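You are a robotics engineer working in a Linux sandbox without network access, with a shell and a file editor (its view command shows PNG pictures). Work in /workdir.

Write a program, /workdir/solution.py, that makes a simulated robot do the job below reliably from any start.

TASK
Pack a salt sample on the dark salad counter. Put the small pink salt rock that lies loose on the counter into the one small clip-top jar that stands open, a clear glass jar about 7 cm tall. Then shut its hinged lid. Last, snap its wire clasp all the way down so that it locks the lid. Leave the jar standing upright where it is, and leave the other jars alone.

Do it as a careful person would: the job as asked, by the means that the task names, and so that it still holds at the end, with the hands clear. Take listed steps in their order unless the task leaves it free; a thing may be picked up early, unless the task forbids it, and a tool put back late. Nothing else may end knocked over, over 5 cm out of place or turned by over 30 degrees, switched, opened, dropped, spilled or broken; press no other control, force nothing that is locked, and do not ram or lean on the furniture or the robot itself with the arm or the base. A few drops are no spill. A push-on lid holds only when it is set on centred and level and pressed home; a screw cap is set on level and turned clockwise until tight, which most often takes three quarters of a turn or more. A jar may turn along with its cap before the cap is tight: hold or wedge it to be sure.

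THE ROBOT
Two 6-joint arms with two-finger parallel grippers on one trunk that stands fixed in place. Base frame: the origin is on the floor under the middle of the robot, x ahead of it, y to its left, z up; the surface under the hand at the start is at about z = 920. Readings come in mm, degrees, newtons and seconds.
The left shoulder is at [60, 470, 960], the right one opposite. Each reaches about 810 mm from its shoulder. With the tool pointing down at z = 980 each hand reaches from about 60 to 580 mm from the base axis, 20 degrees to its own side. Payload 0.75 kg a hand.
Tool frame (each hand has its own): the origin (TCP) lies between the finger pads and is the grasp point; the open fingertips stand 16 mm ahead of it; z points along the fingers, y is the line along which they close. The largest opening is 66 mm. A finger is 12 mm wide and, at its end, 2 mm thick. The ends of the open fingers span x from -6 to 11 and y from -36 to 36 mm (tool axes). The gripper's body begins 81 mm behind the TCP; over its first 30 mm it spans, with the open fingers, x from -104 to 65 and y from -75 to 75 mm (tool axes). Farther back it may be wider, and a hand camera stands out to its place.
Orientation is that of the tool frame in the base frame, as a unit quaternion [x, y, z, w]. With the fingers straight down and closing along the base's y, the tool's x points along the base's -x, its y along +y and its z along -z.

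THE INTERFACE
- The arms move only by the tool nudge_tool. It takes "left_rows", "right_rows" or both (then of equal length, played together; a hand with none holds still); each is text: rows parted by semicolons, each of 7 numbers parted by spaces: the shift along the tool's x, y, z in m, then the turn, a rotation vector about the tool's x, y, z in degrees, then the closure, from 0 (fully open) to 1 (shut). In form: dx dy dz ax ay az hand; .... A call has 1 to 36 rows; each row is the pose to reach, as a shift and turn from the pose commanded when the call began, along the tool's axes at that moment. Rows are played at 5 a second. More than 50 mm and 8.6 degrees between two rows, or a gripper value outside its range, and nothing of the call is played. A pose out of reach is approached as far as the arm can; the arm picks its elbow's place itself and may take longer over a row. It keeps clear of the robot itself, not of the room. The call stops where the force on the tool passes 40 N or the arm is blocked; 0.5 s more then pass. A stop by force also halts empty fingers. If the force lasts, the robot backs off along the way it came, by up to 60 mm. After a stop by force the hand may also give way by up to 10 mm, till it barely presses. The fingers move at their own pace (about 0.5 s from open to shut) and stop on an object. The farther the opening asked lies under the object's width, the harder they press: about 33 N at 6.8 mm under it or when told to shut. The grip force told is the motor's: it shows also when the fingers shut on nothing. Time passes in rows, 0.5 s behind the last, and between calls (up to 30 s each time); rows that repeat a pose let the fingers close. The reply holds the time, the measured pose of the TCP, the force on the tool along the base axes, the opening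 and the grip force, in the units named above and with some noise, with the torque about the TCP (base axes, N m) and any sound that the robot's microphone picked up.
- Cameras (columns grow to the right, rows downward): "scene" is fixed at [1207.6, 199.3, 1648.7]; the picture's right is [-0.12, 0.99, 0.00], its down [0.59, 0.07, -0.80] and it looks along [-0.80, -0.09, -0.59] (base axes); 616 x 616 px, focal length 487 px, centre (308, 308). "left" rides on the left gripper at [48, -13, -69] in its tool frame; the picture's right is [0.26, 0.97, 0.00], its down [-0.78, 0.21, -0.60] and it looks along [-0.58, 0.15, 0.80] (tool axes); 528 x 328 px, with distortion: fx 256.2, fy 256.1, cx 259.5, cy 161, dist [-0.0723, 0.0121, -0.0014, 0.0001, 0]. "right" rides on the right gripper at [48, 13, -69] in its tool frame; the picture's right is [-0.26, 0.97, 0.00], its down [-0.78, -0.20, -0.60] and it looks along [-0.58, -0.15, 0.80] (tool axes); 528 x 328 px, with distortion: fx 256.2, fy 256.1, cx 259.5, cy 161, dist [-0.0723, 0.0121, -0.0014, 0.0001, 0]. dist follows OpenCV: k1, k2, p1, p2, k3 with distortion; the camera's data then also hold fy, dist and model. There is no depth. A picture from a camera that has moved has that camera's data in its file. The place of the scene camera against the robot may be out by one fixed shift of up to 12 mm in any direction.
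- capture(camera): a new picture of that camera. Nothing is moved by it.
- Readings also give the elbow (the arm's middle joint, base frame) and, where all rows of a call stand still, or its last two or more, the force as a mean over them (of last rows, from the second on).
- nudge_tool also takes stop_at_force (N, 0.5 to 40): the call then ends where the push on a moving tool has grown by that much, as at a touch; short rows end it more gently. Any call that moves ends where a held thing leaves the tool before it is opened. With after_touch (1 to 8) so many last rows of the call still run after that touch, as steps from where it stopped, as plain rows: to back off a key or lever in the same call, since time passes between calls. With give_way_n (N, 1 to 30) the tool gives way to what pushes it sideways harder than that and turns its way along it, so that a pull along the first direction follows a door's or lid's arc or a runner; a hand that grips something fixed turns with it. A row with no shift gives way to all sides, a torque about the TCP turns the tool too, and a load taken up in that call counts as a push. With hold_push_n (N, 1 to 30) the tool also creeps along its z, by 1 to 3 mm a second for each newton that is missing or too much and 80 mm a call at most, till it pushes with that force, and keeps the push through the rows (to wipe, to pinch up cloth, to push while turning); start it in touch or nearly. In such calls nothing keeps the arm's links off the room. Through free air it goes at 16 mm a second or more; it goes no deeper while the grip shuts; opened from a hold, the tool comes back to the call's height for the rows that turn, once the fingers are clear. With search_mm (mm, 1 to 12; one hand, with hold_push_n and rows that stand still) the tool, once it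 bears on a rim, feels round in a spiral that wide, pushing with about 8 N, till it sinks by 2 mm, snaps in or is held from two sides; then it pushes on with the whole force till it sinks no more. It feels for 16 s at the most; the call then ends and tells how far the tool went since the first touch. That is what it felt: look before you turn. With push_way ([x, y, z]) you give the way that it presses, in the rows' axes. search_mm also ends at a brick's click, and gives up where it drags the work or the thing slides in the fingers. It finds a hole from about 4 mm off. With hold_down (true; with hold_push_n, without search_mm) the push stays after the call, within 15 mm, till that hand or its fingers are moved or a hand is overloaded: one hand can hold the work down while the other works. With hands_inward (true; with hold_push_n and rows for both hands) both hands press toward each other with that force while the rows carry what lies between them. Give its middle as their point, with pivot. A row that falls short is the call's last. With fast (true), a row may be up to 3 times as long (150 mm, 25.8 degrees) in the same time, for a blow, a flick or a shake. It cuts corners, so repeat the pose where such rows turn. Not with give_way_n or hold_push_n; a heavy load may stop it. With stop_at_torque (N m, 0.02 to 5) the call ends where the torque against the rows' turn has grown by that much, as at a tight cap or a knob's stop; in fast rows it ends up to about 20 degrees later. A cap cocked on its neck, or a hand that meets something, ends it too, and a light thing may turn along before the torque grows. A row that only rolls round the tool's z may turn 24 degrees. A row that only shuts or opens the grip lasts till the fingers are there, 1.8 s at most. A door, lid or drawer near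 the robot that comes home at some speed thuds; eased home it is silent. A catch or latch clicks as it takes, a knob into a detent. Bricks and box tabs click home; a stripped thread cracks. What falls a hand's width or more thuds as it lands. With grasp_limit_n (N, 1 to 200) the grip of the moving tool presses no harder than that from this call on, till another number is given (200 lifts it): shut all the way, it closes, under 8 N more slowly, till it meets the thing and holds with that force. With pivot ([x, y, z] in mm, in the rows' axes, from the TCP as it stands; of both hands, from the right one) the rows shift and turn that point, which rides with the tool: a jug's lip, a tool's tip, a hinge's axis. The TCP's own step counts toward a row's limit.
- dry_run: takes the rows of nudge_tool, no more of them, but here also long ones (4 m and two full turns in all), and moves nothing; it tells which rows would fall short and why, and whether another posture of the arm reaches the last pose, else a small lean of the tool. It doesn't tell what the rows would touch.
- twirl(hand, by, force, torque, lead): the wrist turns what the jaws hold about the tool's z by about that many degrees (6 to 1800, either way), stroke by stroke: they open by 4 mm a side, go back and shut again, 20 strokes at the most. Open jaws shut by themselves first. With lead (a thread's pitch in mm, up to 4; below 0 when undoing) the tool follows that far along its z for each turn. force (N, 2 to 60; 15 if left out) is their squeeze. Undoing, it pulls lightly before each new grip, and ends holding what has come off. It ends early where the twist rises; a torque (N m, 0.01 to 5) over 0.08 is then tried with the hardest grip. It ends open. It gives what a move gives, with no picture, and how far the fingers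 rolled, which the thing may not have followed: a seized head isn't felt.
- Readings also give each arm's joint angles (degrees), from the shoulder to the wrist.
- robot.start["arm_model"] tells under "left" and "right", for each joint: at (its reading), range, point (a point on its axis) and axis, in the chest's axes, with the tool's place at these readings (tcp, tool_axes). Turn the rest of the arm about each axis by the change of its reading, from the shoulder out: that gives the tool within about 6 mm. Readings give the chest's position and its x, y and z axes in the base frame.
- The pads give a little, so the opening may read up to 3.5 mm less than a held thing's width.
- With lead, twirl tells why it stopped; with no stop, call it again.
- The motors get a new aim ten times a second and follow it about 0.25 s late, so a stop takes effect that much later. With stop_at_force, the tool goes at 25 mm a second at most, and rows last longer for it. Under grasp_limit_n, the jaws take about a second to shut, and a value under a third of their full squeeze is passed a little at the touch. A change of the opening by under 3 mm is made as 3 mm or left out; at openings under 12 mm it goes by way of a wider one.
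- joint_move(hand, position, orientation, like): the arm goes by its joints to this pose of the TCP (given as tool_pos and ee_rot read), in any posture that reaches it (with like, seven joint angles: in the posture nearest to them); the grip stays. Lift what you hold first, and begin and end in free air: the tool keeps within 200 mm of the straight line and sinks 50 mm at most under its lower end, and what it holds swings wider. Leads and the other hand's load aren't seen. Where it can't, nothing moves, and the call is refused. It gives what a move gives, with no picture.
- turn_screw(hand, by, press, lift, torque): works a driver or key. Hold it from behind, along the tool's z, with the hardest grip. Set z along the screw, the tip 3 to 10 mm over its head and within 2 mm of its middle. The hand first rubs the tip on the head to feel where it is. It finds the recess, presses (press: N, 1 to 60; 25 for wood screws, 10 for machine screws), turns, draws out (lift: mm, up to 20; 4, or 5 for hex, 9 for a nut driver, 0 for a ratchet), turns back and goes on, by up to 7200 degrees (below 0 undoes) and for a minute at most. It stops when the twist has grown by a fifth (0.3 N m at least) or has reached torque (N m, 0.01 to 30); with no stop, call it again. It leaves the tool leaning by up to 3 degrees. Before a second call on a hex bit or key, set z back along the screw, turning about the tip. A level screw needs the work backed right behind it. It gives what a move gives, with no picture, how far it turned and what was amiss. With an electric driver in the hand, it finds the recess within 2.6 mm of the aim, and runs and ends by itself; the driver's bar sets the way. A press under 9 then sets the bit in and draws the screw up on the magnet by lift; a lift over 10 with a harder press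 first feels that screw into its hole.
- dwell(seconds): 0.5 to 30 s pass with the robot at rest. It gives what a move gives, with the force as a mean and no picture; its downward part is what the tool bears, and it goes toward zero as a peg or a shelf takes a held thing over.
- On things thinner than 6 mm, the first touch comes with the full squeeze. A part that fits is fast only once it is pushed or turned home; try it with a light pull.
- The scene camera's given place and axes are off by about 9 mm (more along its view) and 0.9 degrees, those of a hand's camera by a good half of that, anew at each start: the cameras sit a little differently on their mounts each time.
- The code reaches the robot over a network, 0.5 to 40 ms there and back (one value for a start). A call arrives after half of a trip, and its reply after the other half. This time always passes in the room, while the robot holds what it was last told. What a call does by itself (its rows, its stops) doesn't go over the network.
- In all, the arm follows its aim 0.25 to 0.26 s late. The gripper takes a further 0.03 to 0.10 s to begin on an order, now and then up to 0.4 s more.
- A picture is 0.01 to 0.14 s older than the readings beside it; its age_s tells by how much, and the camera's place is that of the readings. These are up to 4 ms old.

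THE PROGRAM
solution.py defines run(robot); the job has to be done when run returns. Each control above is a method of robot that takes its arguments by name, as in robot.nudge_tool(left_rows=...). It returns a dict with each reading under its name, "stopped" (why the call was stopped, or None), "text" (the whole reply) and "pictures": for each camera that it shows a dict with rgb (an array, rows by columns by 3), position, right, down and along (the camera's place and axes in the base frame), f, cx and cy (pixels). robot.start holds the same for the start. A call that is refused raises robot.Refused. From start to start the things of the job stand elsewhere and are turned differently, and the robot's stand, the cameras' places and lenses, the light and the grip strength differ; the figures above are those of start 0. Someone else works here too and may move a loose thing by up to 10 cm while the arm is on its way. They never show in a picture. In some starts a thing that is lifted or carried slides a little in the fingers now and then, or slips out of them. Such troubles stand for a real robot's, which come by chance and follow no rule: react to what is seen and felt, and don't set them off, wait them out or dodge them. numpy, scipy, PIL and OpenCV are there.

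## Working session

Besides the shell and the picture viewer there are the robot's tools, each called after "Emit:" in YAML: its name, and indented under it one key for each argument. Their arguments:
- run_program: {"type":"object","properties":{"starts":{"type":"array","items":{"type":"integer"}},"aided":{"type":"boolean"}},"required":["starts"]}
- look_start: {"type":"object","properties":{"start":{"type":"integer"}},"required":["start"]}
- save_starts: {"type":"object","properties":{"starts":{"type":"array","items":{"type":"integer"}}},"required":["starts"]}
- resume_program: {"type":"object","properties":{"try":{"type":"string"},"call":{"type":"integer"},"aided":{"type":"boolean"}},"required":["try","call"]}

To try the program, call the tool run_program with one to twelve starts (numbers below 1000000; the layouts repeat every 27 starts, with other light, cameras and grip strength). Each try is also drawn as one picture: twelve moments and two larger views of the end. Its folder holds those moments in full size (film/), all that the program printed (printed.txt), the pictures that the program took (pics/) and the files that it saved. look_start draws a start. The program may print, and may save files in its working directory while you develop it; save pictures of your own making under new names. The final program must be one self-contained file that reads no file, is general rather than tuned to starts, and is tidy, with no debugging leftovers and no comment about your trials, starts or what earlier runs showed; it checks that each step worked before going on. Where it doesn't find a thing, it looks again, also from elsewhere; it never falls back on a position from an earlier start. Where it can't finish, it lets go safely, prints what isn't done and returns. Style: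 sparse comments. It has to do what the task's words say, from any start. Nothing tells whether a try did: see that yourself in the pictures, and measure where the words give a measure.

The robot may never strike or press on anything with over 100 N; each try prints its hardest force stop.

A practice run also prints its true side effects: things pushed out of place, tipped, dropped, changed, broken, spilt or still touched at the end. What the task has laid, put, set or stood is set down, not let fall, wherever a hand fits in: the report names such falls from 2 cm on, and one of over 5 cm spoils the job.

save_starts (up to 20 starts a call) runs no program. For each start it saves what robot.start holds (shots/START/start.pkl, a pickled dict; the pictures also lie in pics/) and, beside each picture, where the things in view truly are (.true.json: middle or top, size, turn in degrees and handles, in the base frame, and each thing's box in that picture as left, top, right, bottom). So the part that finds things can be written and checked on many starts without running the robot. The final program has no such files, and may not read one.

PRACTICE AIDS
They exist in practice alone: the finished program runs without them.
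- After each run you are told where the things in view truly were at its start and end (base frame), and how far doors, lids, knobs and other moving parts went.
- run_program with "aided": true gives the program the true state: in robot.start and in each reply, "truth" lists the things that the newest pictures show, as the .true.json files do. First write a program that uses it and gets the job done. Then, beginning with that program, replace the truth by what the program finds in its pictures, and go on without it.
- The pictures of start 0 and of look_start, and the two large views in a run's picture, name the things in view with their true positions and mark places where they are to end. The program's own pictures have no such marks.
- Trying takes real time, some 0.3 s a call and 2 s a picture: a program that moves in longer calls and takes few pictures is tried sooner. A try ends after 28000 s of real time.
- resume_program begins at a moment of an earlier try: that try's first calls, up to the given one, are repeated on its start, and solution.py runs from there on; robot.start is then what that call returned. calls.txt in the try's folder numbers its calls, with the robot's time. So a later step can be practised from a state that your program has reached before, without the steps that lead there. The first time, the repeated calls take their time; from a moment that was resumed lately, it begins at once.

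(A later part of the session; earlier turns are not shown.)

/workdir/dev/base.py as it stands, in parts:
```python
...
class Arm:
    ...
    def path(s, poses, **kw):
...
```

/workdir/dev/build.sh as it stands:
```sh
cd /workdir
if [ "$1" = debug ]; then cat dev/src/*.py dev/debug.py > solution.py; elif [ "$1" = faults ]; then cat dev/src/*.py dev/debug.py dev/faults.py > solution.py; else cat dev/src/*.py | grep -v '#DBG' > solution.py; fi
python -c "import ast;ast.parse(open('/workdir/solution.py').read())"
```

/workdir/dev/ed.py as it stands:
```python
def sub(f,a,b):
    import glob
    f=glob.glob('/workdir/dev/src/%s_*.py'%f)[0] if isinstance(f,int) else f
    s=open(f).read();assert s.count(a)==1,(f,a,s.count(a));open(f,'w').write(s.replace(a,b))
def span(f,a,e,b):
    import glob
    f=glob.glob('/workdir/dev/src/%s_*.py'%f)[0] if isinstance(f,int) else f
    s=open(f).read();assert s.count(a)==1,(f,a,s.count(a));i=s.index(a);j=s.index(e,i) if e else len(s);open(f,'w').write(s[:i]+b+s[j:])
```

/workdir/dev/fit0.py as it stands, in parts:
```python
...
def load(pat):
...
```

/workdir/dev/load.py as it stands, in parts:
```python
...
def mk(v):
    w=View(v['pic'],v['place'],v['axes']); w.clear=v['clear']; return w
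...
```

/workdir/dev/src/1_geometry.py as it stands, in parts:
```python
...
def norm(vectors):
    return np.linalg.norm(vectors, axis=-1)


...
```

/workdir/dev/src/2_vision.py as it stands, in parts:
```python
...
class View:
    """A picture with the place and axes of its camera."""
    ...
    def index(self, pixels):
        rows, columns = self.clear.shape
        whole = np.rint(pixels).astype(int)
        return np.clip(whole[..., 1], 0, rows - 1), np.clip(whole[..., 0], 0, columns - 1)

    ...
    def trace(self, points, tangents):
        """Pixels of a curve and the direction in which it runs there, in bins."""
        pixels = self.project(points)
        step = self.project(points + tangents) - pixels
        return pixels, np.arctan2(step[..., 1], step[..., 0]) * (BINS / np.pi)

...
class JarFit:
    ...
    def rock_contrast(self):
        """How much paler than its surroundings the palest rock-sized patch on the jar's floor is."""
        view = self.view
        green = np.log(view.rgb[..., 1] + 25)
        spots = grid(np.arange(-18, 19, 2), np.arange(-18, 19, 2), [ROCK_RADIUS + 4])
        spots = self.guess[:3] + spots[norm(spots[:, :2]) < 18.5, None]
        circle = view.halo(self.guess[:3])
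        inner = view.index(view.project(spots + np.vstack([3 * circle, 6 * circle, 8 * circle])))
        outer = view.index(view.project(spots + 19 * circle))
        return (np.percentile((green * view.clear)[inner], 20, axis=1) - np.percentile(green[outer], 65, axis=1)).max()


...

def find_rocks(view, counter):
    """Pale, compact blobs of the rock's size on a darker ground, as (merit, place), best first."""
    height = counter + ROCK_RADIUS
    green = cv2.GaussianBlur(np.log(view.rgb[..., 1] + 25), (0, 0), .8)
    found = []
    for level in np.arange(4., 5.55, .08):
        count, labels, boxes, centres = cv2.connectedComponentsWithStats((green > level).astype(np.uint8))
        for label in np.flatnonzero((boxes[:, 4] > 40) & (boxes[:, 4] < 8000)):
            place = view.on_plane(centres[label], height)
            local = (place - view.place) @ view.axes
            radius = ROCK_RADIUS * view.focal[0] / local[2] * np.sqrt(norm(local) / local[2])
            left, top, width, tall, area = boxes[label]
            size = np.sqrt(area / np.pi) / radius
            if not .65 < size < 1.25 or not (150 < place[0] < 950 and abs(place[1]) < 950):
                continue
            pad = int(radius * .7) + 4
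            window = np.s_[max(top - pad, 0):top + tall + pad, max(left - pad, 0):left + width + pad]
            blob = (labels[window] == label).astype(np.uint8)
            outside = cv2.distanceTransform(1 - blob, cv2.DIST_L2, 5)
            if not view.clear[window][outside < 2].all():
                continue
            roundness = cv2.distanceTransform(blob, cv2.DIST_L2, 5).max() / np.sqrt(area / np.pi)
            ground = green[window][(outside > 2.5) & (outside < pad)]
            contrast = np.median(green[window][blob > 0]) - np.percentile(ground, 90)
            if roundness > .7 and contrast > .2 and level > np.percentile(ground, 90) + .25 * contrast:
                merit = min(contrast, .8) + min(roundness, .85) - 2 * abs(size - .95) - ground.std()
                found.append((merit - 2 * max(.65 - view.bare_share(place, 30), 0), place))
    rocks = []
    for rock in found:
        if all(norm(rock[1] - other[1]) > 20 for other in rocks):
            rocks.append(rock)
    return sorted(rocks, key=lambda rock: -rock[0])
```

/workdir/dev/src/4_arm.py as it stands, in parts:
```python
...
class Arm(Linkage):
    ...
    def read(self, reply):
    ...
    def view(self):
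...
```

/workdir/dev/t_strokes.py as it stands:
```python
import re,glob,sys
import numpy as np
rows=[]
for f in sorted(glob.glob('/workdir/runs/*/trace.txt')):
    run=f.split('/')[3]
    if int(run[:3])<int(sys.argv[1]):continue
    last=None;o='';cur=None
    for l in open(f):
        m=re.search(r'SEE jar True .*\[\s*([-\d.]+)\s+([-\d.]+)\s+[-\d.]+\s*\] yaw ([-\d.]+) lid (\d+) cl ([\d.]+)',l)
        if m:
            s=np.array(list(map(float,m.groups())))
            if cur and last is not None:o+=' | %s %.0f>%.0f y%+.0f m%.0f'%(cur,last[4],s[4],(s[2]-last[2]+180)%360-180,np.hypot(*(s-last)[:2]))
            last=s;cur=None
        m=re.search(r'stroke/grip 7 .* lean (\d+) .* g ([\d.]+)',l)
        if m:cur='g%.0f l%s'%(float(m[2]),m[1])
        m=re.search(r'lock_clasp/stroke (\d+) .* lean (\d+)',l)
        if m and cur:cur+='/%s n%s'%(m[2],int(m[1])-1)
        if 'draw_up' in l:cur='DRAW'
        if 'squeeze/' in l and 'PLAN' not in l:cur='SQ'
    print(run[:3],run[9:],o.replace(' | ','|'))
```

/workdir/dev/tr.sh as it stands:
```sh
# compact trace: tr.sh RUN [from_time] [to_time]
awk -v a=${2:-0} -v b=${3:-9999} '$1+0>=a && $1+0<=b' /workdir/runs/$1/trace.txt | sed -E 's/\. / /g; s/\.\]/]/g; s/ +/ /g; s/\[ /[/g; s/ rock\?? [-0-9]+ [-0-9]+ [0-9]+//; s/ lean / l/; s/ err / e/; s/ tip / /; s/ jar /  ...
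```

View /tmp/m.png

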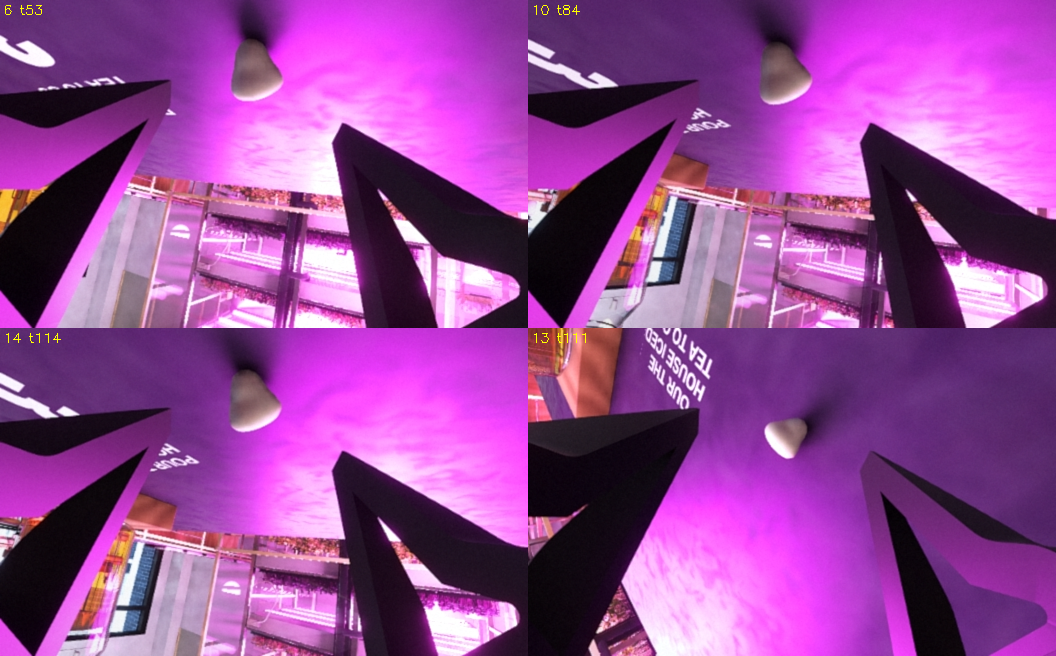

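```bash
cd /workdir && cat dev/load.py; cat dev/debug.py | head -90; grep -n "ROCK_MERIT =" dev/src/*.py; ls runs/*/log.pkl | wc -l; nproc; free -g
```

```text
import glob,pickle,sys,time
for f in sorted(glob.glob('/workdir/dev/src/*.py')): exec(compile(open(f).read(),f,'exec'))
np.set_printoptions(precision=1,suppress=True,linewidth=200)
def views_of(run):
    d=glob.glob('/workdir/runs/'+run)[0]
    return pickle.load(open(d+'/log.pkl','rb'))[0]
def mk(v):
    w=View(v['pic'],v['place'],v['axes']); w.clear=v['clear']; return w
def tile(ims,cols,path='/tmp/m.png'):
    h=max(i.shape[0] for i in ims);w=max(i.shape[1] for i in ims)
    ims=[np.pad(i,((0,h-i.shape[0]),(0,w-i.shape[1]),(0,0))) for i in ims]
    while len(ims)%cols: ims.append(0*ims[0])
    cv2.imwrite(path,np.vstack([np.hstack(ims[i:i+cols]) for i in range(0,len(ims),cols)])[...,::-1])
def crop(w,centre,half=90,size=400,pts=(),text=''):
    c=w.project(centre);k=size/2/half
    M=np.array([[k,0,size/2-k*c[0]],[0,k,size/2-k*c[1]]])
    im=cv2.warpAffine(w.rgb.astype(np.uint8),M,(size,size),flags=cv2.INTER_CUBIC)
    for p,col in pts:
        for q in w.project(p): cv2.circle(im,tuple(((q-c)*k+size/2).round().astype(int).tolist()),1,col,-1)
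    cv2.putText(im,text,(3,14),0,.45,(255,255,0),1)
    return im


# ---- debug harness (dev only)
import pickle, sys, time
np.set_printoptions(precision=1, suppress=True, linewidth=220)
CHEAT = False
class Spy:
    def __init__(s, robot):
        s.r, s.start, s.Refused, s.T, s.t = robot, robot.start, robot.Refused, {}, 0
        s.out = open('trace.txt', 'w'); s.views = []; s.rows = []; s.note(robot.start)
    def note(s, r):
        t = r.get('truth'); t = t.get('things', t) if isinstance(t, dict) else t
        s.fresh = [x['name'] for x in t or []]
        s.T.update({x['name']: x for x in t or []}); s.t = r.get('t', s.t)
    def say(s, *a): print('%5.1f' % s.t, *a, file=s.out, flush=True)
    def state(s):
        j = s.T.get('clip-top jar')
        if not j: return ''
        k = s.T.get('small pink salt rock', {})
        return '| jar%s %d %d %d y%d t%d lid %.0f cl %.1f rock%s %s' % ('' if 'clip-top jar' in s.fresh else '?', *j['centre'], wrap(j['yaw'] - 90), j['tilt'], s.T['clip-top jar lid']['now'], s.T.get('clip-top jar clasp', {}).get('now', -1), '' if 'small pink salt rock' in s.fresh else '?', ' '.join('%d' % v for v in k.get('centre', [])))
    def __getattr__(s, name):
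        def call(**k):
            r = getattr(s.r, name)(**k); s.note(r); return r
        return call
def who():
    f = sys._getframe(2); o = []
    while f:
        if f.f_code.co_name not in ('send', 'follow', 'play', 'run', '<module>', 'persist', 'work', '<lambda>') and 'solution' in f.f_code.co_filename: o.append(f.f_code.co_name)
        f = f.f_back
    return '/'.join(o[:2][::-1])
def patch(cls, name):
    def deco(fn):
        old = getattr(cls, name); setattr(cls, name, lambda *a, **k: fn(old, *a, **k))
    return deco
@patch(Arm, 'send')
def send(old, a, poses, openings):
    try: old(a, poses, openings)
    finally:
        r = a.reply; F = np.array(r[a.side + '_ft_force'])
        a.robot.rows.append((a.side, a.reading, a.inverse(*a.command), a.way, F, r[a.side + '_ft_torque'], who(), a.joints, a.width))
        a.robot.say(a.side[0], who(), len(poses), 'err', (a.reported[0] - a.forward(a.goal)[0]).round(), 'tip', ((a.pose[0] - a.belief.foot) @ rz(a.belief.yaw)).round(), 'lean %.0f' % lean_of(a.pose[1]), 'F', F.round(), 'w', a.width, 'g', r[a.side + '_gripper_force'], a.robot.state(), *[l for l in r['text'].split('\n') if 'heard' in l], 'STOP ' + r['stopped'][8:60] if r['stopped'] else '')
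def keep(job, arm, view, kind):
    pic = dict(arm.pictures[0]); pic['rgb'] = view.rgb.astype(np.uint8)
    job.robot.views.append(dict(kind=kind, pic=pic, place=view.place, axes=view.axes, clear=view.clear, foot=job.belief.foot, yaw=job.belief.yaw, rock=job.belief.rock, lid=job.lid, clasp=job.clasp, n=len(arm.sightings), T=dict(job.robot.T), t=job.robot.t, holding=arm.holding, side=arm.side))
@patch(Cell, 'sight_jar')
def sj(old, job, arm, view):
    keep(job, arm, view, 'jar'); b = job.belief; T = job.robot.T
    now = np.r_[T['clip-top jar']['centre'], T['clip-top jar']['yaw']] if T else None
    if CHEAT and T and T['clip-top jar lid']['now'] < 10:
        b.mean[b.JAR] += wrap(now - job.was); job.was = now; job.lid = 0; job.clasp = T['clip-top jar clasp']['now']
        if len(arm.sightings) >= 3: job.robot.say('CHEAT', job.robot.state()); return True
    job.was = now
    ok = old(job, arm, view)
    job.robot.views[-1].update(ok=ok, foot2=b.foot, yaw2=b.yaw, cam2=arm.camera(arm.joints))
    job.robot.say('SEE jar', ok, *(['%.2f' % job.fit.score, b.last[0], '%.1f' % b.last[1], b.foot, 'yaw %.1f lid %.0f cl %.1f' % (wrap(b.yaw), job.lid, job.clasp)] if ok else []), job.robot.state()); return ok
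@patch(Cell, 'confirm_jar')
def cj(old, job, arm):
    ok = old(job, arm); keep(job, arm, job.probe.view, 'confirm'); b = job.belief
    job.robot.say('SEE confirm', ok, '%.2f share %.2f' % (job.probe.score, job.probe.share), b.last[0], '%.1f' % b.last[1]); return ok
@patch(Cell, 'sight_rock')
def sr(old, job, arm, view):
    keep(job, arm, view, 'rock'); ok = old(job, arm, view); b = job.belief
    job.robot.say('SEE rock', ok, ['%.2f' % m for m, p in find_rocks(view, b.foot[2])], b.last[0], b.rock, 'h %.1f' % b.mean[18], job.robot.state()); return ok
@patch(Cell, 'choose')
def ch(old, job, options):
    t = time.process_time(); r = old(job, options)
    if 'look' not in who() and 'choose_rock' not in who() and 'hand_on' not in who(): job.robot.say('PLAN', who(), '%.1f' % r[0], r[1] and r[1].side, '%.1fs' % (time.process_time() - t))
    return r
plain_run = run
def run(robot):
    spy = Spy(robot)
    try: plain_run(spy)
    finally: pickle.dump((spy.views, spy.rows, spy.T), open('log.pkl', 'wb'))
@patch(Arm, 'take_over')
def to(old, a):
    old(a)
    if a.reply['stopped']: a.robot.say('TAKEOVER STOP', a.reply['stopped'])
dev/src/2_vision.py:5:ROCK_MERIT = .65
144
2
               total        used        free      shared  buff/cache   available
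Mem:               3           0           3           0           0           3
Swap:              0           0           0
```

```bash
cd /workdir && cat dev/t_scene.py; ls shots | wc -l; ls shots/0 shots/0/pics; cat dev/src/3_belief.py | sed -n '/def see_rock/,$p'
```

```text
import os;os.environ['OMP_NUM_THREADS']=os.environ['OPENBLAS_NUM_THREADS']='1'
exec(open('/workdir/dev/load.py').read());import json
for s in map(int,sys.argv[1:]):
    r=pickle.load(open(f'/workdir/shots/{s}/start.pkl','rb'));T={t['name']:t for t in json.load(open(f'/workdir/shots/{s}/pics/000_scene.true.json'))['things']}
    v=View(r['pictures']['scene']);j=T.get('clip-top jar');k=T.get('small pink salt rock')
    if not j or not k:print(s,'BAD hidden',bool(j),bool(k));continue
    C=jar_candidates(v,grid(np.arange(200,850,3),np.arange(-800,800,3),[COUNTER]),np.arange(0,360,8),LID_OPEN,CLASP_OPEN,8)
    F=sorted(filter(JarFit.is_sure,[JarFit(v,c,LID_OPEN,CLASP_OPEN,[20,20,5,1,1,20,1],(3,2)) for c in C]),key=lambda f:-f.merit)
    e=norm(F[0].pose[:2]-j['centre'][:2]) if F else 999;y=abs(wrap(F[0].pose[5]-j['yaw']+90)) if F else 0
    R=sorted([(m-max(norm(p-np.array(j['centre']))-350,0)/500,norm(p[:2]-k['centre'][:2])) for m,p in find_rocks(v,COUNTER)],reverse=True)
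    print(s,'BAD' if e>70 or y>20 or not R or R[0][1]>70 or R[0][0]<ROCK_MERIT else 'ok','jar %.0f %.0f %.2f'%(e,y,F[0].score if F else 0),*['rock %.2f %.0f'%x for x in R[:2]],flush=True)
307
shots/0:
pics
start.pkl

shots/0/pics:
000_left.json
000_left.png
000_left.true.json
000_right.json
000_right.png
000_right.true.json
000_scene.json
000_scene.png
000_scene.true.json
    def see_rock(self, arm, view, place, gate):
        ray = (place - view.place) @ view.axes

        def misfit(x):
            camera, axes = arm.camera(arm.reading + x[arm.slots])
            local = (x[self.ROCK] + x[self.JAR[2]] * UP - camera) @ axes
            return local[:2] - ray[:2] * local[2] / ray[2]

        return self.update(misfit, np.eye(2) * 1.6 ** 2, gate)
```

```bash
cd /workdir && cat > dev/t_rock2.py <<'EOF'
import os;os.environ['OMP_NUM_THREADS']=os.environ['OPENBLAS_NUM_THREADS']='1'
exec(open('/workdir/dev/load.py').read())
import inspect
src=open('/workdir/dev/src/2_vision.py').read()
src=src[src.index('def find_rocks'):]
def variant(expr,levels):
    s=src.replace("np.log(view.rgb[..., 1] + 25)",expr).replace("np.arange(4., 5.55, .08)",levels).replace('def find_rocks','def fr')
    g=dict(globals());exec(s,g);return g['fr']
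Vs={'g':find_rocks,
 'ratio':variant("np.log((view.rgb[...,1]+25)/(view.rgb[...,2]+25))","np.arange(-.6,.05,.05)"),
 'half':variant("np.log(view.rgb[...,1]+25)-.5*np.log(view.rgb[...,2]+25)","np.arange(1.7,2.85,.06)")}
if not os.path.exists('/tmp/rockviews.pkl'):
    R=[]
    for d in sorted(glob.glob('/workdir/runs/0[45]*/log.pkl')):
        try: V=pickle.load(open(d,'rb'))[0]
        except Exception as e: continue
        for i,v in enumerate(V):
            if v['kind']=='rock': v['name']=d.split('/')[-2]+':%d'%i; v.pop('T'); R.append(v)
    pickle.dump(R,open('/tmp/rockviews.pkl','wb'))
R=pickle.load(open('/tmp/rockviews.pkl','rb'));print(len(R))
out=[]
for v in R:
    w=mk(v);row=[]
    for k,f in Vs.items():
        r=f(w,v['foot'][2]);near=[x for x in r if norm(x[1]-v['rock'])<70];far=[x for x in r if norm(x[1]-v['rock'])>=70]
        row.append((near[0][0] if near else -1,near[0][1] if near else np.full(3,np.nan),far[0][0] if far else -1))
    out.append((v['name'],row))
pickle.dump(out,open('/tmp/rockout.pkl','wb'))
for j,k in enumerate(Vs):
    m=np.array([o[1][j][0] for o in out]);f=np.array([o[1][j][2] for o in out]);d=np.array([norm(o[1][j][1]-o[1][0][1]) for o in out])
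    print(k,'miss',(m<.65).sum(),'pct',np.percentile(m,[2,5,20,50]).round(2).tolist(),'false',(f>.65).sum(),'shift',np.nanpercentile(d,[50,90,99]))
for n,row in out:
    if min(r[0] for r in row)<.8: print(n,*['%.2f'%r[0] for r in row])
EOF
time python dev/t_rock2.py | head -80
```

```text
272
g miss 7 pct [-1.0, 1.19, 1.37, 1.45] false 3 shift [0. 0. 0.]
ratio miss 13 pct [-1.0, 0.94, 1.32, 1.46] false 3 shift [0.5 1.9 7.1]
half miss 5 pct [1.0, 1.29, 1.47, 1.53] false 4 shift [0.2 1.  3. ]
041_start100003:3 -1.00 -1.00 -1.00
041_start100003:4 -1.00 -1.00 -1.00
041_start2756:7 1.51 -1.00 1.61
043_start1:4 -1.00 -1.00 -1.00
043_start16:3 1.16 -1.00 1.40
043_start3:3 -1.00 -1.00 -1.00
043_start3:6 -1.00 -1.00 -1.00
044_start300001:8 1.44 -1.00 1.60
052_start220:8 1.41 -1.00 1.59
052_start220:9 1.35 -1.00 1.46
055_start300013:3 1.19 -1.00 1.50
055_start300015:3 1.31 0.29 1.45
055_start300021:6 -1.00 1.16 0.86
055_start300021:10 -1.00 1.14 1.25
055_start300023:3 1.34 -1.00 1.60
real	0m21.237s
user	0m20.154s
sys	0m4.034s
```

```bash
cd /workdir && cat > dev/t_rock3.py <<'EOF'
import os;os.environ['OMP_NUM_THREADS']=os.environ['OPENBLAS_NUM_THREADS']='1'
exec(open('/workdir/dev/t_rock2.py').read().split("if not os.path")[0]);import json
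del Vs['ratio']
res={k:[] for k in Vs}
for d in sorted(glob.glob('/workdir/shots/*/start.pkl')):
    s=d.split('/')[-2];r=pickle.load(open(d,'rb'));T={t['name']:t for t in json.load(open(f'/workdir/shots/{s}/pics/000_scene.true.json'))['things']}
    v=View(r['pictures']['scene']);j=T.get('clip-top jar');k=T.get('small pink salt rock')
    if not j or not k: print(s,'hidden');continue
    row=[]
    for n,f in Vs.items():
        R=sorted([(m-max(norm(p-np.array(j['centre']))-350,0)/500,norm(p[:2]-k['centre'][:2])) for m,p in f(v,j['centre'][2]-36)],reverse=True)
        t=max([m for m,e in R if e<60],default=-1);fl=max([m for m,e in R if e>=60],default=-1);res[n].append((t,fl));row+=[t,fl]
    if min(row[::2])<.8 or max(row[1::2])>.65: print(s,*['%.2f'%x for x in row])
for n in res:
    a=np.array(res[n]);print(n,'miss',(a[:,0]<.65).sum(),np.percentile(a[:,0],[2,5,20,50]).round(2).tolist(),'false',(a[:,1]>.65).sum(),'false first',((a[:,1]>.65)&(a[:,1]>a[:,0])).sum())
EOF
time python dev/t_rock3.py | tail -60
```

```text
100014 0.70 -1.00 0.70 -1.00
100024 -1.00 -0.33 0.37 -0.19
100040 1.21 0.85 1.25 0.76
100053 0.56 -0.29 0.76 -0.39
115 0.56 0.14 1.07 -0.05
130 1.38 0.88 1.45 -0.90
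152 -1.00 1.34 -1.00 1.34
178 -1.00 -0.24 -1.00 -0.35
195 -1.00 -1.00 -1.00 -1.00
205 0.43 0.17 0.51 -0.03
213 1.03 0.99 0.88 0.73
217 0.76 -1.00 1.30 -1.00
221 0.64 -0.05 1.26 0.04
2738 1.24 -1.00 1.55 0.69
2820 1.45 0.71 1.54 1.00
g miss 8 [0.57, 0.96, 1.25, 1.38] false 5 false first 1
half miss 5 [0.78, 1.22, 1.41, 1.51] false 5 false first 1
real	0m35.083s
user	0m36.952s
sys	0m4.125s
```

```bash
cd /workdir && python - <<'EOF'
s=open('dev/t_rock2.py').read()
a=s.index("Vs={");b=s.index("if not os.path")
s=s[:a]+'''Vs={'g':find_rocks,'ratio':variant("np.log(view.rgb[...,1]+25)-.8*np.log((view.rgb[...,2]+25)/280)","np.arange(4.8,5.7,.055)"),
 'half':variant("np.log(view.rgb[...,1]+25)-.5*np.log((view.rgb[...,2]+25)/280)","np.arange(4.5,5.65,.06)"),
 'w65':variant("np.log(view.rgb[...,1]+25)-.65*np.log((view.rgb[...,2]+25)/280)","np.arange(4.6,5.65,.055)")}
'''+s[b:]
open('dev/t_rock2.py','w').write(s)
EOF
python dev/t_rock2.py | head -30; python dev/t_rock3.py | tail -22
```

```text
272
g miss 7 pct [-1.0, 1.19, 1.37, 1.45] false 3 shift [0. 0. 0.]
ratio miss 5 pct [1.01, 1.2, 1.46, 1.53] false 2 shift [0.3 1.5 4.8]
half miss 5 pct [0.89, 1.31, 1.46, 1.53] false 5 shift [0.2 1.  3.1]
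w65 miss 5 pct [1.06, 1.29, 1.47, 1.54] false 5 shift [0.2 1.2 4. ]
041_start100003:3 -1.00 -1.00 -1.00 -1.00
041_start100003:4 -1.00 -1.00 -1.00 -1.00
043_start1:4 -1.00 -1.00 -1.00 -1.00
043_start3:3 -1.00 -1.00 -1.00 -1.00
043_start3:6 -1.00 -1.00 -1.00 -1.00
055_start300021:6 -1.00 1.10 0.67 1.00
055_start300021:10 -1.00 1.28 1.27 1.32
100014 0.70 -1.00 0.73 -1.00 0.69 -1.91
100024 -1.00 -0.33 0.34 -0.31 0.40 -0.31
100029 1.24 0.49 1.36 0.53 1.35 0.91
100032 0.94 0.46 1.19 0.34 0.79 0.31
100040 1.21 0.85 1.23 0.82 1.22 0.94
100053 0.56 -0.29 0.77 -0.38 0.77 -0.60
115 0.56 0.14 1.08 -0.06 1.20 -0.27
130 1.38 0.88 1.43 -0.87 1.45 0.55
152 -1.00 1.34 -1.00 1.31 -1.00 1.26
178 -1.00 -0.24 0.07 -0.38 0.10 -0.34
195 -1.00 -1.00 -1.00 -1.00 -1.00 -1.00
205 0.43 0.17 0.51 -0.18 0.56 -0.13
213 1.03 0.99 0.87 -0.33 0.80 -0.46
217 0.76 -1.00 1.29 -1.00 1.37 -1.00
221 0.64 -0.05 1.27 0.11 1.40 0.00
2738 1.24 -1.00 1.57 0.69 1.56 -1.00
2820 1.45 0.71 1.53 1.01 1.52 -1.00
g miss 8 [0.57, 0.96, 1.25, 1.38] false 5 false first 1
half miss 5 [0.78, 1.22, 1.4, 1.51] false 4 false first 1
w65 miss 5 [0.78, 1.18, 1.41, 1.5] false 3 false first 1
```

```bash
cd /workdir && PYTHONPATH=dev python - <<'EOF'
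from ed import *
sub(2,"""    green = cv2.GaussianBlur(np.log(view.rgb[..., 1] + 25), (0, 0), .8)
    found = []
    for level in np.arange(4., 5.55, .08):
        count, labels, boxes, centres = cv2.connectedComponentsWithStats((green > level).astype(np.uint8))""",
"""    paleness = cv2.GaussianBlur(np.log((view.rgb + 25) / 280) @ np.float32([0, 1, -.65]), (0, 0), .8)
    found = []
    for level in np.arange(-1.035, .015, .055):
        _, labels, boxes, centres = cv2.connectedComponentsWithStats((paleness > level).astype(np.uint8))""")
sub(2,"ground = green[window][","ground = paleness[window][")
sub(2,"np.median(green[window][blob","np.median(paleness[window][blob")
EOF
python - <<'EOF'
exec(open('/workdir/dev/load.py').read())
R=pickle.load(open('/tmp/rockviews.pkl','rb'))
m=[max([x[0] for x in find_rocks(mk(v),v['foot'][2]) if norm(x[1]-v['rock'])<70],default=-1) for v in R]
print((np.array(m)<.65).sum(),np.percentile(m,[2,5,20,50]).round(2).tolist())
EOF
python dev/t_strokes.py 055 | cut -c1-200; grep -h STOP runs/055_start300022/trace.txt | cut -c1-220
```

```text
5 [1.06, 1.29, 1.47, 1.54]
055 300012 |g33 l30/9 n7 100>60 y-1 m3|g33 l30/4 n6 60>28 y-1 m2|SQ 28>0 y-0 m1
055 300013 |g23 l8/30 n5 100>82 y+7 m5|g0 l9 82>82 y+0 m1|DRAW 84>8 y+0 m1|SQ 8>0 y-0 m1
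055 300014 |g33 l30/10 n7 100>61 y-1 m2|g33 l30/4 n6 61>27 y-1 m1|SQ 27>0 y+0 m0
055 300015 |g28 l30/10 n7 99>60 y+0 m2|g25 l30/4 n6 60>27 y+0 m1|SQ 27>1 y+0 m1
055 300016 |g20 l30/9 n7 100>62 y-0 m2|g20 l30/5 n6 62>27 y+0 m3|SQ 27>0 y-0 m0
055 300017 |g27 l51/23 n5 100>73 y+0 m2|g24 l45/22 n4 73>49 y-0 m2|g18 l45/23 n4 49>26 y+0 m1|SQ 26>1 y+2 m1
055 300018 |g33 l50/11 n7 100>61 y+0 m1|g33 l45/11 n6 61>26 y+1 m0|SQ 26>0 y+3 m9
055 300019 |g21 l36/8 n7 99>62 y+0 m3|DRAW 62>7 y-0 m1|SQ 7>0 y-1 m0
055 300020 |DRAW 95>42 y-1 m10|SQ 42>0 y+1 m5
055 300021 |g28 l30/9 n7 100>62 y-1 m2|g25 l30/5 n6 62>26 y-1 m3|SQ 26>0 y-0 m0
055 300022 |g29 l30/10 n7 100>60 y-1 m1|g28 l30/4 n6 60>28 y-2 m1|SQ 28>1 y-0 m1
055 300023 |g26 l5/23 n5 100>74 y+0 m3|g26 l5/28 n4 74>56 y+0 m1|g26 l0/30 n5 56>32 y+1 m3|SQ 32>0 y+1 m0
```

```bash
cd /workdir && grep -n "stroke/grip" runs/055_start300013/trace.txt | cut -c1-160; cat dev/src/4_arm.py
```

```text
46: 80.6 l stroke/grip 1 err [ 1. -1. -3.] tip [ 29. -50. 109.] lean 15 F [ 12. -19.   8.] w 44.1 g 0.0  
51: 90.8 l stroke/grip 7 err [ 0. -0.  2.] tip [62.  1. 32.] lean 8 F [-12.  17.  -1.] w 19.8 g 22.9  
52: 91.5 l stroke/grip 1 err [ 0. -0.  2.] tip [62.  1. 32.] lean 8 F [-11.  17.  -0.] w 19.8 g 23.1  
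54: 94.3 l stroke/grip 3 err [2. 1. 8.] tip [65.  3. 51.] lean 30 F [ 6. -6.  4.] w 44.5 g 0.1  
63:105.3 l stroke/grip 1 err [-2. -0.  4.] tip [ 15. -61. 116.] lean 30 F [-4.  9. -3.] w 44.1 g 0.1  
68:114.1 l stroke/grip 7 err [ 1. -0. 14.] tip [63.  2. 51.] lean 9 F [-16.  23.  -9.] w 14.8 g 0.0  
STIFFNESS = np.array([100., 265., 227., 100., 75., 25.]) * 1000 * np.radians(1) ** 2
JOINT_LOW, JOINT_HIGH = np.array([-120, -70, 23, -165, 15, -165]), np.array([120, 67, 160, 165, 122, 165])
STRETCHED = 60.
JOINT_EASE = np.array([10, 5, 25, 70, 12, 20])


def box_points(low, high):
    points = grid(*[np.linspace(a, b, int((b - a) / 20) + 2) for a, b in zip(low, high)])
    return points[((points == low) | (points == high)).any(1)]


CAMERA_BRACKET = box_points([-112, -25, -155], [-35, 25, -100])
HAND_BODY = np.vstack([CAMERA_BRACKET, box_points([-35, -75, -140], [35, 75, -97]),
                       box_points([35, -30, -125], [63, 30, -88]), box_points([-38, -38, -240], [38, 38, -140])])
HELD_ROCK = np.array([d / norm(d) * (ROCK_RADIUS + 3) for d in grid(*[[-1, 0, 1]] * 3) if d.any()]) - 3 * UP


def finger_points(opening):
    """Points on the two fingers in tool axes, measured from between their tips."""
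    depth = np.array([0., 4, 8, 12, 16, 20, 25, 31, 38, 46, 55, 66, 80, 97])
    inner, outer = opening / 2 + .1 * depth, opening / 2 + 2.5 + .52 * np.minimum(depth, 60)
    back, front = -4.8 - .35 * depth, 4.7 + .19 * depth
    section = [(back, inner), (0 * depth, inner), (front, inner), (front, (inner + outer) / 2), (front, outer),
               (0 * depth, outer), (-front, outer), ((back - front) / 2, (inner + outer) / 2)]
    finger = np.vstack([np.c_[x, y, -depth] for x, y in section])
    return np.vstack([finger, finger * MIRROR])


def at(pose, points):
    return pose[0] + points @ pose[1].T


def backed(pose, distance):
    return pose[0] - pose[1][:, 2] * distance, pose[1]


def raised(pose, height):
    return pose[0] + UP * height, pose[1]


def between(start, end, spacing):
    turn = to_rotvec(start[1].T @ end[1])
    count = int(max(norm(end[0] - start[0]) / spacing, norm(turn) / 5)) + 1
    return [(start[0] + (end[0] - start[0]) * t, start[1] @ from_rotvec(turn * t))
            for t in np.arange(1, count + 1) / count]


def strain(q):
    """The cost of a posture near the joints' limits; infinite beyond them."""
    if q is None:
        return np.inf
    slack = np.minimum(q - JOINT_LOW, JOINT_HIGH - q)
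    return np.inf if slack.min() < 0 else float(np.sum(np.maximum(1 - slack / JOINT_EASE, 0) ** 2 * [1, 1, 3, 1, 1, 1]))


def lag(q, way):
    """How far friction and weight leave the joints from their aim, by the way they last turned."""
    load = np.sin(np.radians(q[1] + CRANK))
    forward = np.array([-.15, .1 + .45 * load, 0, -.15, -.15, -.2])
    backward = np.array([.15, 1.45 + 1.7 * load, .85, .15, .3, .2])
    return (forward * (1 + way) + backward * (1 - way)) / 2


class Arm(Linkage):
    """One arm, driven in true joint angles as the belief has them."""

    def __init__(self, robot, side):
        super().__init__(side)
        self.robot = robot
        self.belief = None
        self.clicked = False
        self.read(robot.start)
        self.command = self.reported
        self.opening = WIDE
        self.holding = False
        self.parked = False
        self.goal, self.way, self.bias = self.reading, np.zeros(6), np.zeros(6)
        self.pictures = [robot.start['pictures'][side]]
        view, (tip, axes) = View(self.pictures[0]), self.reported
        self.mount = self.given_mount = TIP + (view.place - tip) @ axes, axes.T @ view.axes
        self.sightings = []

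    def read(self, reply):
        self.reply = reply
        self.clicked |= 'click' in reply['text']
        axes = Rotation.from_quat(reply[f'{self.side}_ee_rot']).as_matrix()
        self.reported = reply[f'{self.side}_tool_pos'] + axes @ TIP, axes
        self.width = reply[f'{self.side}_grip_width']
        joints = np.delete(reply[f'{self.side}_joint angles'], 2) * [-self.hand, 1, 1, -self.hand, 1, -self.hand]
        exact = self.inverse(*self.reported)
        self.reading = exact if exact is not None and abs(exact - joints).max() < .4 else joints

    @property
    def offsets(self):
        return self.belief.mean[self.slots]

    @property
    def joints(self):
        return self.reading + self.offsets

    @property
    def pose(self):
        return self.forward(self.joints)

    def camera(self, q):
        tip, axes = self.forward(q)
        return tip + axes @ (self.mount[0] - TIP), axes @ self.mount[1]

    def take_over(self):
        """Rows are relative to the commanded pose, which is unknown at the start and after a stop: set it anew."""
        tip, axes = self.forward(self.reading - lag(self.reading, 0))
        try:
            self.read(self.robot.joint_move(hand=self.side, position=(tip - axes @ TIP).tolist(),
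                                            orientation=Rotation.from_matrix(axes).as_quat().tolist(),
                                            like=list(self.reply[f'{self.side}_joint angles'])))
        except self.robot.Refused as refusal:
            print(f'going on from an estimated pose: {refusal}')
        self.command = tip, axes
        self.goal, self.way, self.bias = self.reading, np.zeros(6), np.zeros(6)

    def send(self, poses, openings):
        for first in range(0, len(poses), 36):
            tip, axes = self.command
            rows = []
            for pose, opening in zip(poses[first:first + 36], openings[first:]):
                shift = (pose[0] - pose[1] @ TIP - tip + axes @ TIP) @ axes / 1000
                closure = np.clip(1 - opening / WIDE, 0, 1)
                rows.append(' '.join(f'{v:.6f}' for v in (*shift, *to_rotvec(axes.T @ pose[1]), closure)))
            self.read(self.robot.nudge_tool(**{f'{self.side}_rows': '; '.join(rows)}))
            self.command = poses[first + len(rows) - 1]
            stopped = self.reply['stopped']
            if stopped:
                self.take_over()
                raise (ForceStop if 'force' in stopped else Setback)(stopped)

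    def play(self, path, opening=None, rest=1):
        """Play postures, one a row, aiming off by the joints' lag; the opening changes evenly."""
        poses, last = [], self.command
        for q in np.asarray(path) - self.offsets:
            turn = q - self.goal
            self.way = self.way + (np.sign(turn) - self.way) * np.minimum(abs(turn) / .2, 1)
            self.goal = q
            pose = self.forward(q - lag(q, self.way) - self.bias)
            step = pose[0] - last[0] - (pose[1] - last[1]) @ TIP
            short = norm(step) < 49 and norm(to_rotvec(last[1].T @ pose[1])) < 8.5
            poses += [pose] if short else between(last, pose, 40)
            last = pose
        opening = self.opening if opening is None else opening
        openings = list(np.linspace(self.opening, opening, len(poses) + 1)[1:])
        self.opening = opening
        self.send(poses + [last] * rest, openings + [opening] * rest)

    def follow(self, path, opening=None, rest=1):
        """Play a path. Near full stretch friction alone can trip the force limit; then go on more slowly."""
        for tries_left in (2, 1, 0):
            try:
                return self.play(path, opening, rest)
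            except ForceStop:
                if not tries_left or self.reading[2] > STRETCHED:
                    raise
                nearest = np.argmin([norm(self.forward(q)[0] - self.pose[0]) + norm(q - self.joints) for q in path])
                ahead = np.repeat(np.vstack([self.joints, path[nearest:]]), 2, 0)
                path = (ahead[1:-1] + ahead[2:]) / 2

    def solve(self, poses):
        path = [self.inverse(*pose) for pose in poses]
        if any(q is None for q in path):
            raise Setback('a pose is out of reach')
        return path

    def glide(self, pose, spacing=10., opening=None):
        self.follow(self.solve(between(self.forward(self.goal + self.offsets), pose, spacing)), opening)

    def settle(self, pose, tolerance=1.3):
        """Glide to a pose in two stages, taking out the first one's error, then aim the wrist at it."""
        halfway = between(self.forward(self.goal + self.offsets), pose, 1.)
        self.glide(halfway[len(halfway) // 2], 7.)
        self.bias = self.bias + .7 * (self.reading - self.goal)
        self.glide(pose, 6.)
        for _ in range(2):
            tip, slope = jacobian(lambda q: self.forward(q)[0], self.joints)
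            ease = np.array([.3, 0, 0, 1, 1, 0])
            slope = slope * ease
            step = slope.T @ np.linalg.solve(slope @ slope.T + np.eye(3), pose[0] - tip)
            if not tolerance < norm(slope @ step) < 8:
                return
            self.bias = self.bias - step * ease
            self.way = np.where(abs(step * ease) > .1, np.sign(step), self.way)
            self.follow([self.goal + self.offsets])

    def grip(self, opening, rest=2, rows=1):
        """Move the fingers while the joints are held well within their friction."""
        self.way = np.clip(self.way, -.4, .4)
        self.follow([self.goal + self.offsets] * rows, min(opening, WIDE), rest)

    def yielding(self, pose, point, force):
        """The posture to aim at so that this point of the hand presses with a force while the pose holds."""
        q = self.solve([pose])[0]
        local = (point - pose[0]) @ pose[1]
        return q + force @ jacobian(lambda v: at(self.forward(v), local), q)[1] / STIFFNESS

    def unhidden(self):
        """The pixels of the hand camera that the fingers and their load leave free."""
        view = View(self.pictures[0], self.mount[0] - TIP, self.mount[1])
        fingers = finger_points(self.width if self.holding else WIDE).reshape(2, -1, 3)
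        for body in [f[f[:, 2] > -70] for f in fingers] + [HELD_ROCK] * self.holding:
            cv2.fillConvexPoly(view.clear, cv2.convexHull(view.project(body).astype(np.int32)), 0)
        return cv2.erode(view.clear, np.ones((7, 7), np.uint8))

    def view(self):
        picture = self.robot.capture(camera=self.side)['pictures'][self.side]
        if len(self.pictures) < 3 and self.width > WIDE - .6:
            self.pictures.append(picture)
            self.mount = locate_camera(self.pictures, *self.given_mount)
        view = View(picture, *self.camera(self.joints))
        view.clear = self.unhidden()
        return view


def box_distance(points, half):
    beyond = abs(points) - half
    return norm(np.maximum(beyond, 0)) + np.minimum(beyond.max(-1), 0)


def radial(points):
    return np.stack([norm(points[..., :2]), points[..., 2]], -1)


def wall_distance(points):
    half = np.array([JAR_RADIUS - MOUTH_RADIUS, JAR_HEIGHT]) / 2
    return box_distance(radial(points) - [MOUTH_RADIUS, 0] - half, half)


def lid_distance(points, angle):
    return box_distance(radial((points - LID_PIVOT) @ ry(-angle) - [36, 0, 3.5]), [LID_RADIUS, 4.5])


def clasp_distance(points, angle):
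    half = np.array([4, CLASP_WIDTH / 2, CLASP_LENGTH / 2])
    return box_distance((points - CLASP_PIVOT) @ ry(angle) - [3, 0, half[2]], half)
```

```bash
cd /workdir && sh dev/tr.sh 055_start300013 78 125; cat runs/055_start300022/printed.txt; grep -c . runs/055_start300022/trace.txt; grep -il stop runs/055*/trace.txt; grep -i stop runs/055*/trace.txt | cut -c1-220
```

```text
 80.6 l stroke/grip 1 e[1 -1 -3] [29 -50 109] l15 F [12 -19 8] w 44.1 g 0.0 
 84.9 l approach/travel 19 e[0 0 1] [60 -2 85] l11 F [-15 22 -9] w 44.1 g 0.1 
 86.6 l stroke/approach 6 e[1 1 3] [60 0 48] l8 F [-12 17 -5] w 44.1 g 0.1 
 87.8 l settle/glide 3 e[1 1 0] [61 1 37] l8 F [5 -7 6] w 44.1 g 0.1 
 88.9 l settle/glide 3 e[0 -1 2] [62 2 32] l8 F [2 -5 6] w 44.1 g 0.1 
 90.8 l stroke/grip 7 e[0 0 2] [62 1 32] l8 F [-12 17 -1] w 19.8 g 22.9 
 91.5 l stroke/grip 1 e[0 0 2] [62 1 32] l8 F [-11 17 0] w 19.8 g 23.1 
 93.2 l lock_clasp/stroke 6 e[2 2 7] [63 4 50] l30 F [12 -12 7] w 19.4 g 23.2 
 94.3 l stroke/grip 3 e[2 1 8] [65 3 51] l30 F [6 -6 4] w 44.5 g 0.1 
 95.4 l stroke/glide 3 e[1 0 -2] [59 0 54] l29 F [1 -2 -9] w 44.5 g 0.2 
 96.7 l lock_clasp/withdraw 4 e[2 1 -3] [55 -1 92] l32 F [3 -3 -6] w 44.5 g 0.1 
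 97.6 l look/grip 2 e[2 1 -1] [56 -1 94] l33 F [5 -5 -1] w 66.1 g 0.1 
101.3 l look/travel 15 e[-2 0 5] [24 -55 117] l30 F [1 -3 7] w 66.1 g 0.1 
101.3 SEE True 0.60 [4.3 -2.6 -0.2 -0.2 0 6.9] 1.4 [412.2 89 922.9] yaw -87.7 lid 0 cl 81.5 
101.3 PLAN choose_clasp_move/plan_squeeze inf None 0.0s
101.3 PLAN choose_clasp_move/plan_stroke 8.0 left 0.6s
101.3 PLAN choose_clasp_move/plan_draw 10.6 right 0.2s
105.3 l stroke/grip 1 e[-2 0 4] [15 -61 116] l30 F [-4 9 -3] w 44.1 g 0.1 
108.2 l approach/travel 12 e[1 -1 7] [61 -1 100] l11 F [2 -2 7] w 44.1 g 0.1 
109.9 l stroke/approach 6 e[1 -1 4] [64 0 57] l8 F [-16 24 -8] w 44.1 g 0.0 
111.0 l settle/glide 3 e[-1 2 0] [60 -1 44] l8 F [20 -30 7] w 44.1 g 0.0 
112.2 l settle/glide 3 e[0 0 11] [63 1 48] l8 F [-9 13 -8] w 44.1 g 0.0 
114.1 l stroke/grip 7 e[1 0 14] [63 2 51] l9 F [-16 23 -9] w 14.8 g 0.0 
115.4 l back_off/grip 3 e[1 0 14] [63 2 51] l9 F [-2 2 1] w 24.7 g 0.1 
116.7 l lock_clasp/back_off 4 e[0 1 0] [61 -1 81] l9 F [-13 20 -7] w 24.7 g 0.0 
117.9 l back_off/grip 3 e[0 0 6] [63 -1 87] l9 F [-6 8 -1] w 66.1 g 0.1 
121.7 l look/travel 12 e[-2 1 1] [16 -58 113] l30 F [2 -2 6] w 66.1 g 0.1 
121.7 SEE True 0.61 [0.5 0.2 0.2 0 -0.1 0.6] 0.2 [412.7 89.3 922.9] yaw -87.2 lid 0 cl 81.8 
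121.7 PLAN choose_clasp_move/plan_squeeze inf None 0.0s
121.7 PLAN choose_clasp_move/plan_stroke 8.2 left 0.6s
121.7 PLAN choose_clasp_move/plan_draw 10.7 right 0.2s
121
```

```bash
cd /workdir && ls runs/055_start300022; grep -il stop runs/055*/*.txt; tail -5 runs/055_start300022/calls.txt | cut -c1-200; sh dev/tr.sh 055_start300022 | awk '{ if (match($0,/F \[[^]]*\]/)) { s=substr($0,RSTART+3,RLENGTH-4); n=split(s,a," "); if (sqrt(a[1]^2+a[2]^2+a[3]^2)>30) print } }'; grep -c STOP runs/05*/trace.txt | grep -v ":0"
```

```text
calls.txt
film
film.png
log.pkl
pics
printed.txt
solution.py
trace.txt
114 220.9 s nudge_tool
115 221.8 s nudge_tool
116 223.8 s nudge_tool
117 223.8 s capture
118 229.2 s nudge_tool
 99.2 r pick/travel 7 e[0 0 1] [-64 -103 62] l0 F [-16 -27 -11] w 66.0 g 0.0 
102.0 r settle/glide 5 e[0 1 0] [-65 -104 35] l0 F [18 29 5] w 56.1 g 0.0 
108.2 r pick/glide 6 e[-1 0 1] [-64 -104 61] l0 F [-16 -27 -11] w 25.7 g 32.6 
114.1 r settle/glide 6 e[2 0 -5] [2 0 81] l8 F [23 25 9] w 25.7 g 32.5 
120.6 r release/glide 7 e[-1 -1 5] [5 -5 118] l8 F [-21 -21 -14] w 17.7 g 0.0 
140.9 r settle/glide 5 e[0 1 -3] [-102 10 120] l35 F [18 33 11] w 0.0 g 0.0 
142.5 r settle/glide 5 e[-1 0 -5] [-104 14 101] l35 F [18 30 11] w 0.0 g 0.0 
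144.7 r shut_lid/glide 4 e[1 1 3] [-96 11 114] l36 F [19 32 10] w 0.0 g 0.0 
171.0 r lock_clasp/stroke 8 e[0 -1 0] [60 0 44] l10 F [-22 -21 -9] w 19.2 g 28.4 
173.2 r stroke/glide 3 e[0 0 1] [56 0 62] l10 F [-23 -22 -10] w 44.0 g 0.1 
194.7 r lock_clasp/stroke 7 e[0 0 0] [51 0 56] l4 F [-21 -20 -10] w 19.2 g 28.2 
196.9 r stroke/glide 3 e[1 -1 1] [50 1 73] l4 F [-22 -21 -11] w 44.3 g 0.0 
198.2 r lock_clasp/withdraw 4 e[0 1 3] [50 -2 110] l3 F [22 20 8] w 44.3 g 0.1 
```

```bash
cd /workdir && python - <<'EOF'
import glob,re,numpy as np
rows=[]
for f in sorted(glob.glob('runs/05*/trace.txt')):
    L=open(f).read().split('\n')
    for i,l in enumerate(L[:-1]):
        if 'settle' in l and 'settle' not in L[i+1] and 'err' in l:
            e=np.array(re.search(r'err \[([^]]*)\]',l).group(1).split(),float)
            nx=L[i+1].split()
            rows.append((nx[2] if len(nx)>2 else '?',e,f.split('/')[1],l.split()[0]))
for k in set(r[0] for r in rows):
    E=np.array([r[1] for r in rows if r[0]==k]);n=np.linalg.norm(E,axis=1)
    print(k,len(E),np.percentile(n,[50,90,98,100]).round(1),[(r[2][-10:],r[3],r[1].tolist()) for r in rows if r[0]==k and np.linalg.norm(r[1])>5.5][:8])
EOF
```

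```text
stroke/grip 84 [ 1.4  4.   6.4 11. ] [('2_start189', '117.1', [-1.0, 0.0, -6.0]), ('3_start189', '246.5', [1.0, -0.0, -7.0]), ('tart300013', '112.2', [-0.0, -0.0, 11.0])]
lock_clasp/squeeze 35 [1.  1.7 2.  2. ] []
release/grip 37 [1.4 3.2 4.  4.1] []
lock_clasp/draw_up 16 [1.2 1.7 3.4 4.1] []
pick/grip 45 [1.  2.1 3.5 4.6] []
shut_lid/glide 37 [1.4 2.2 3.5 4.1] []
```

```bash
cd /workdir && sh dev/build.sh debug && python -m py_compile solution.py && wc -l solution.py
```

```text
1724 solution.py
```

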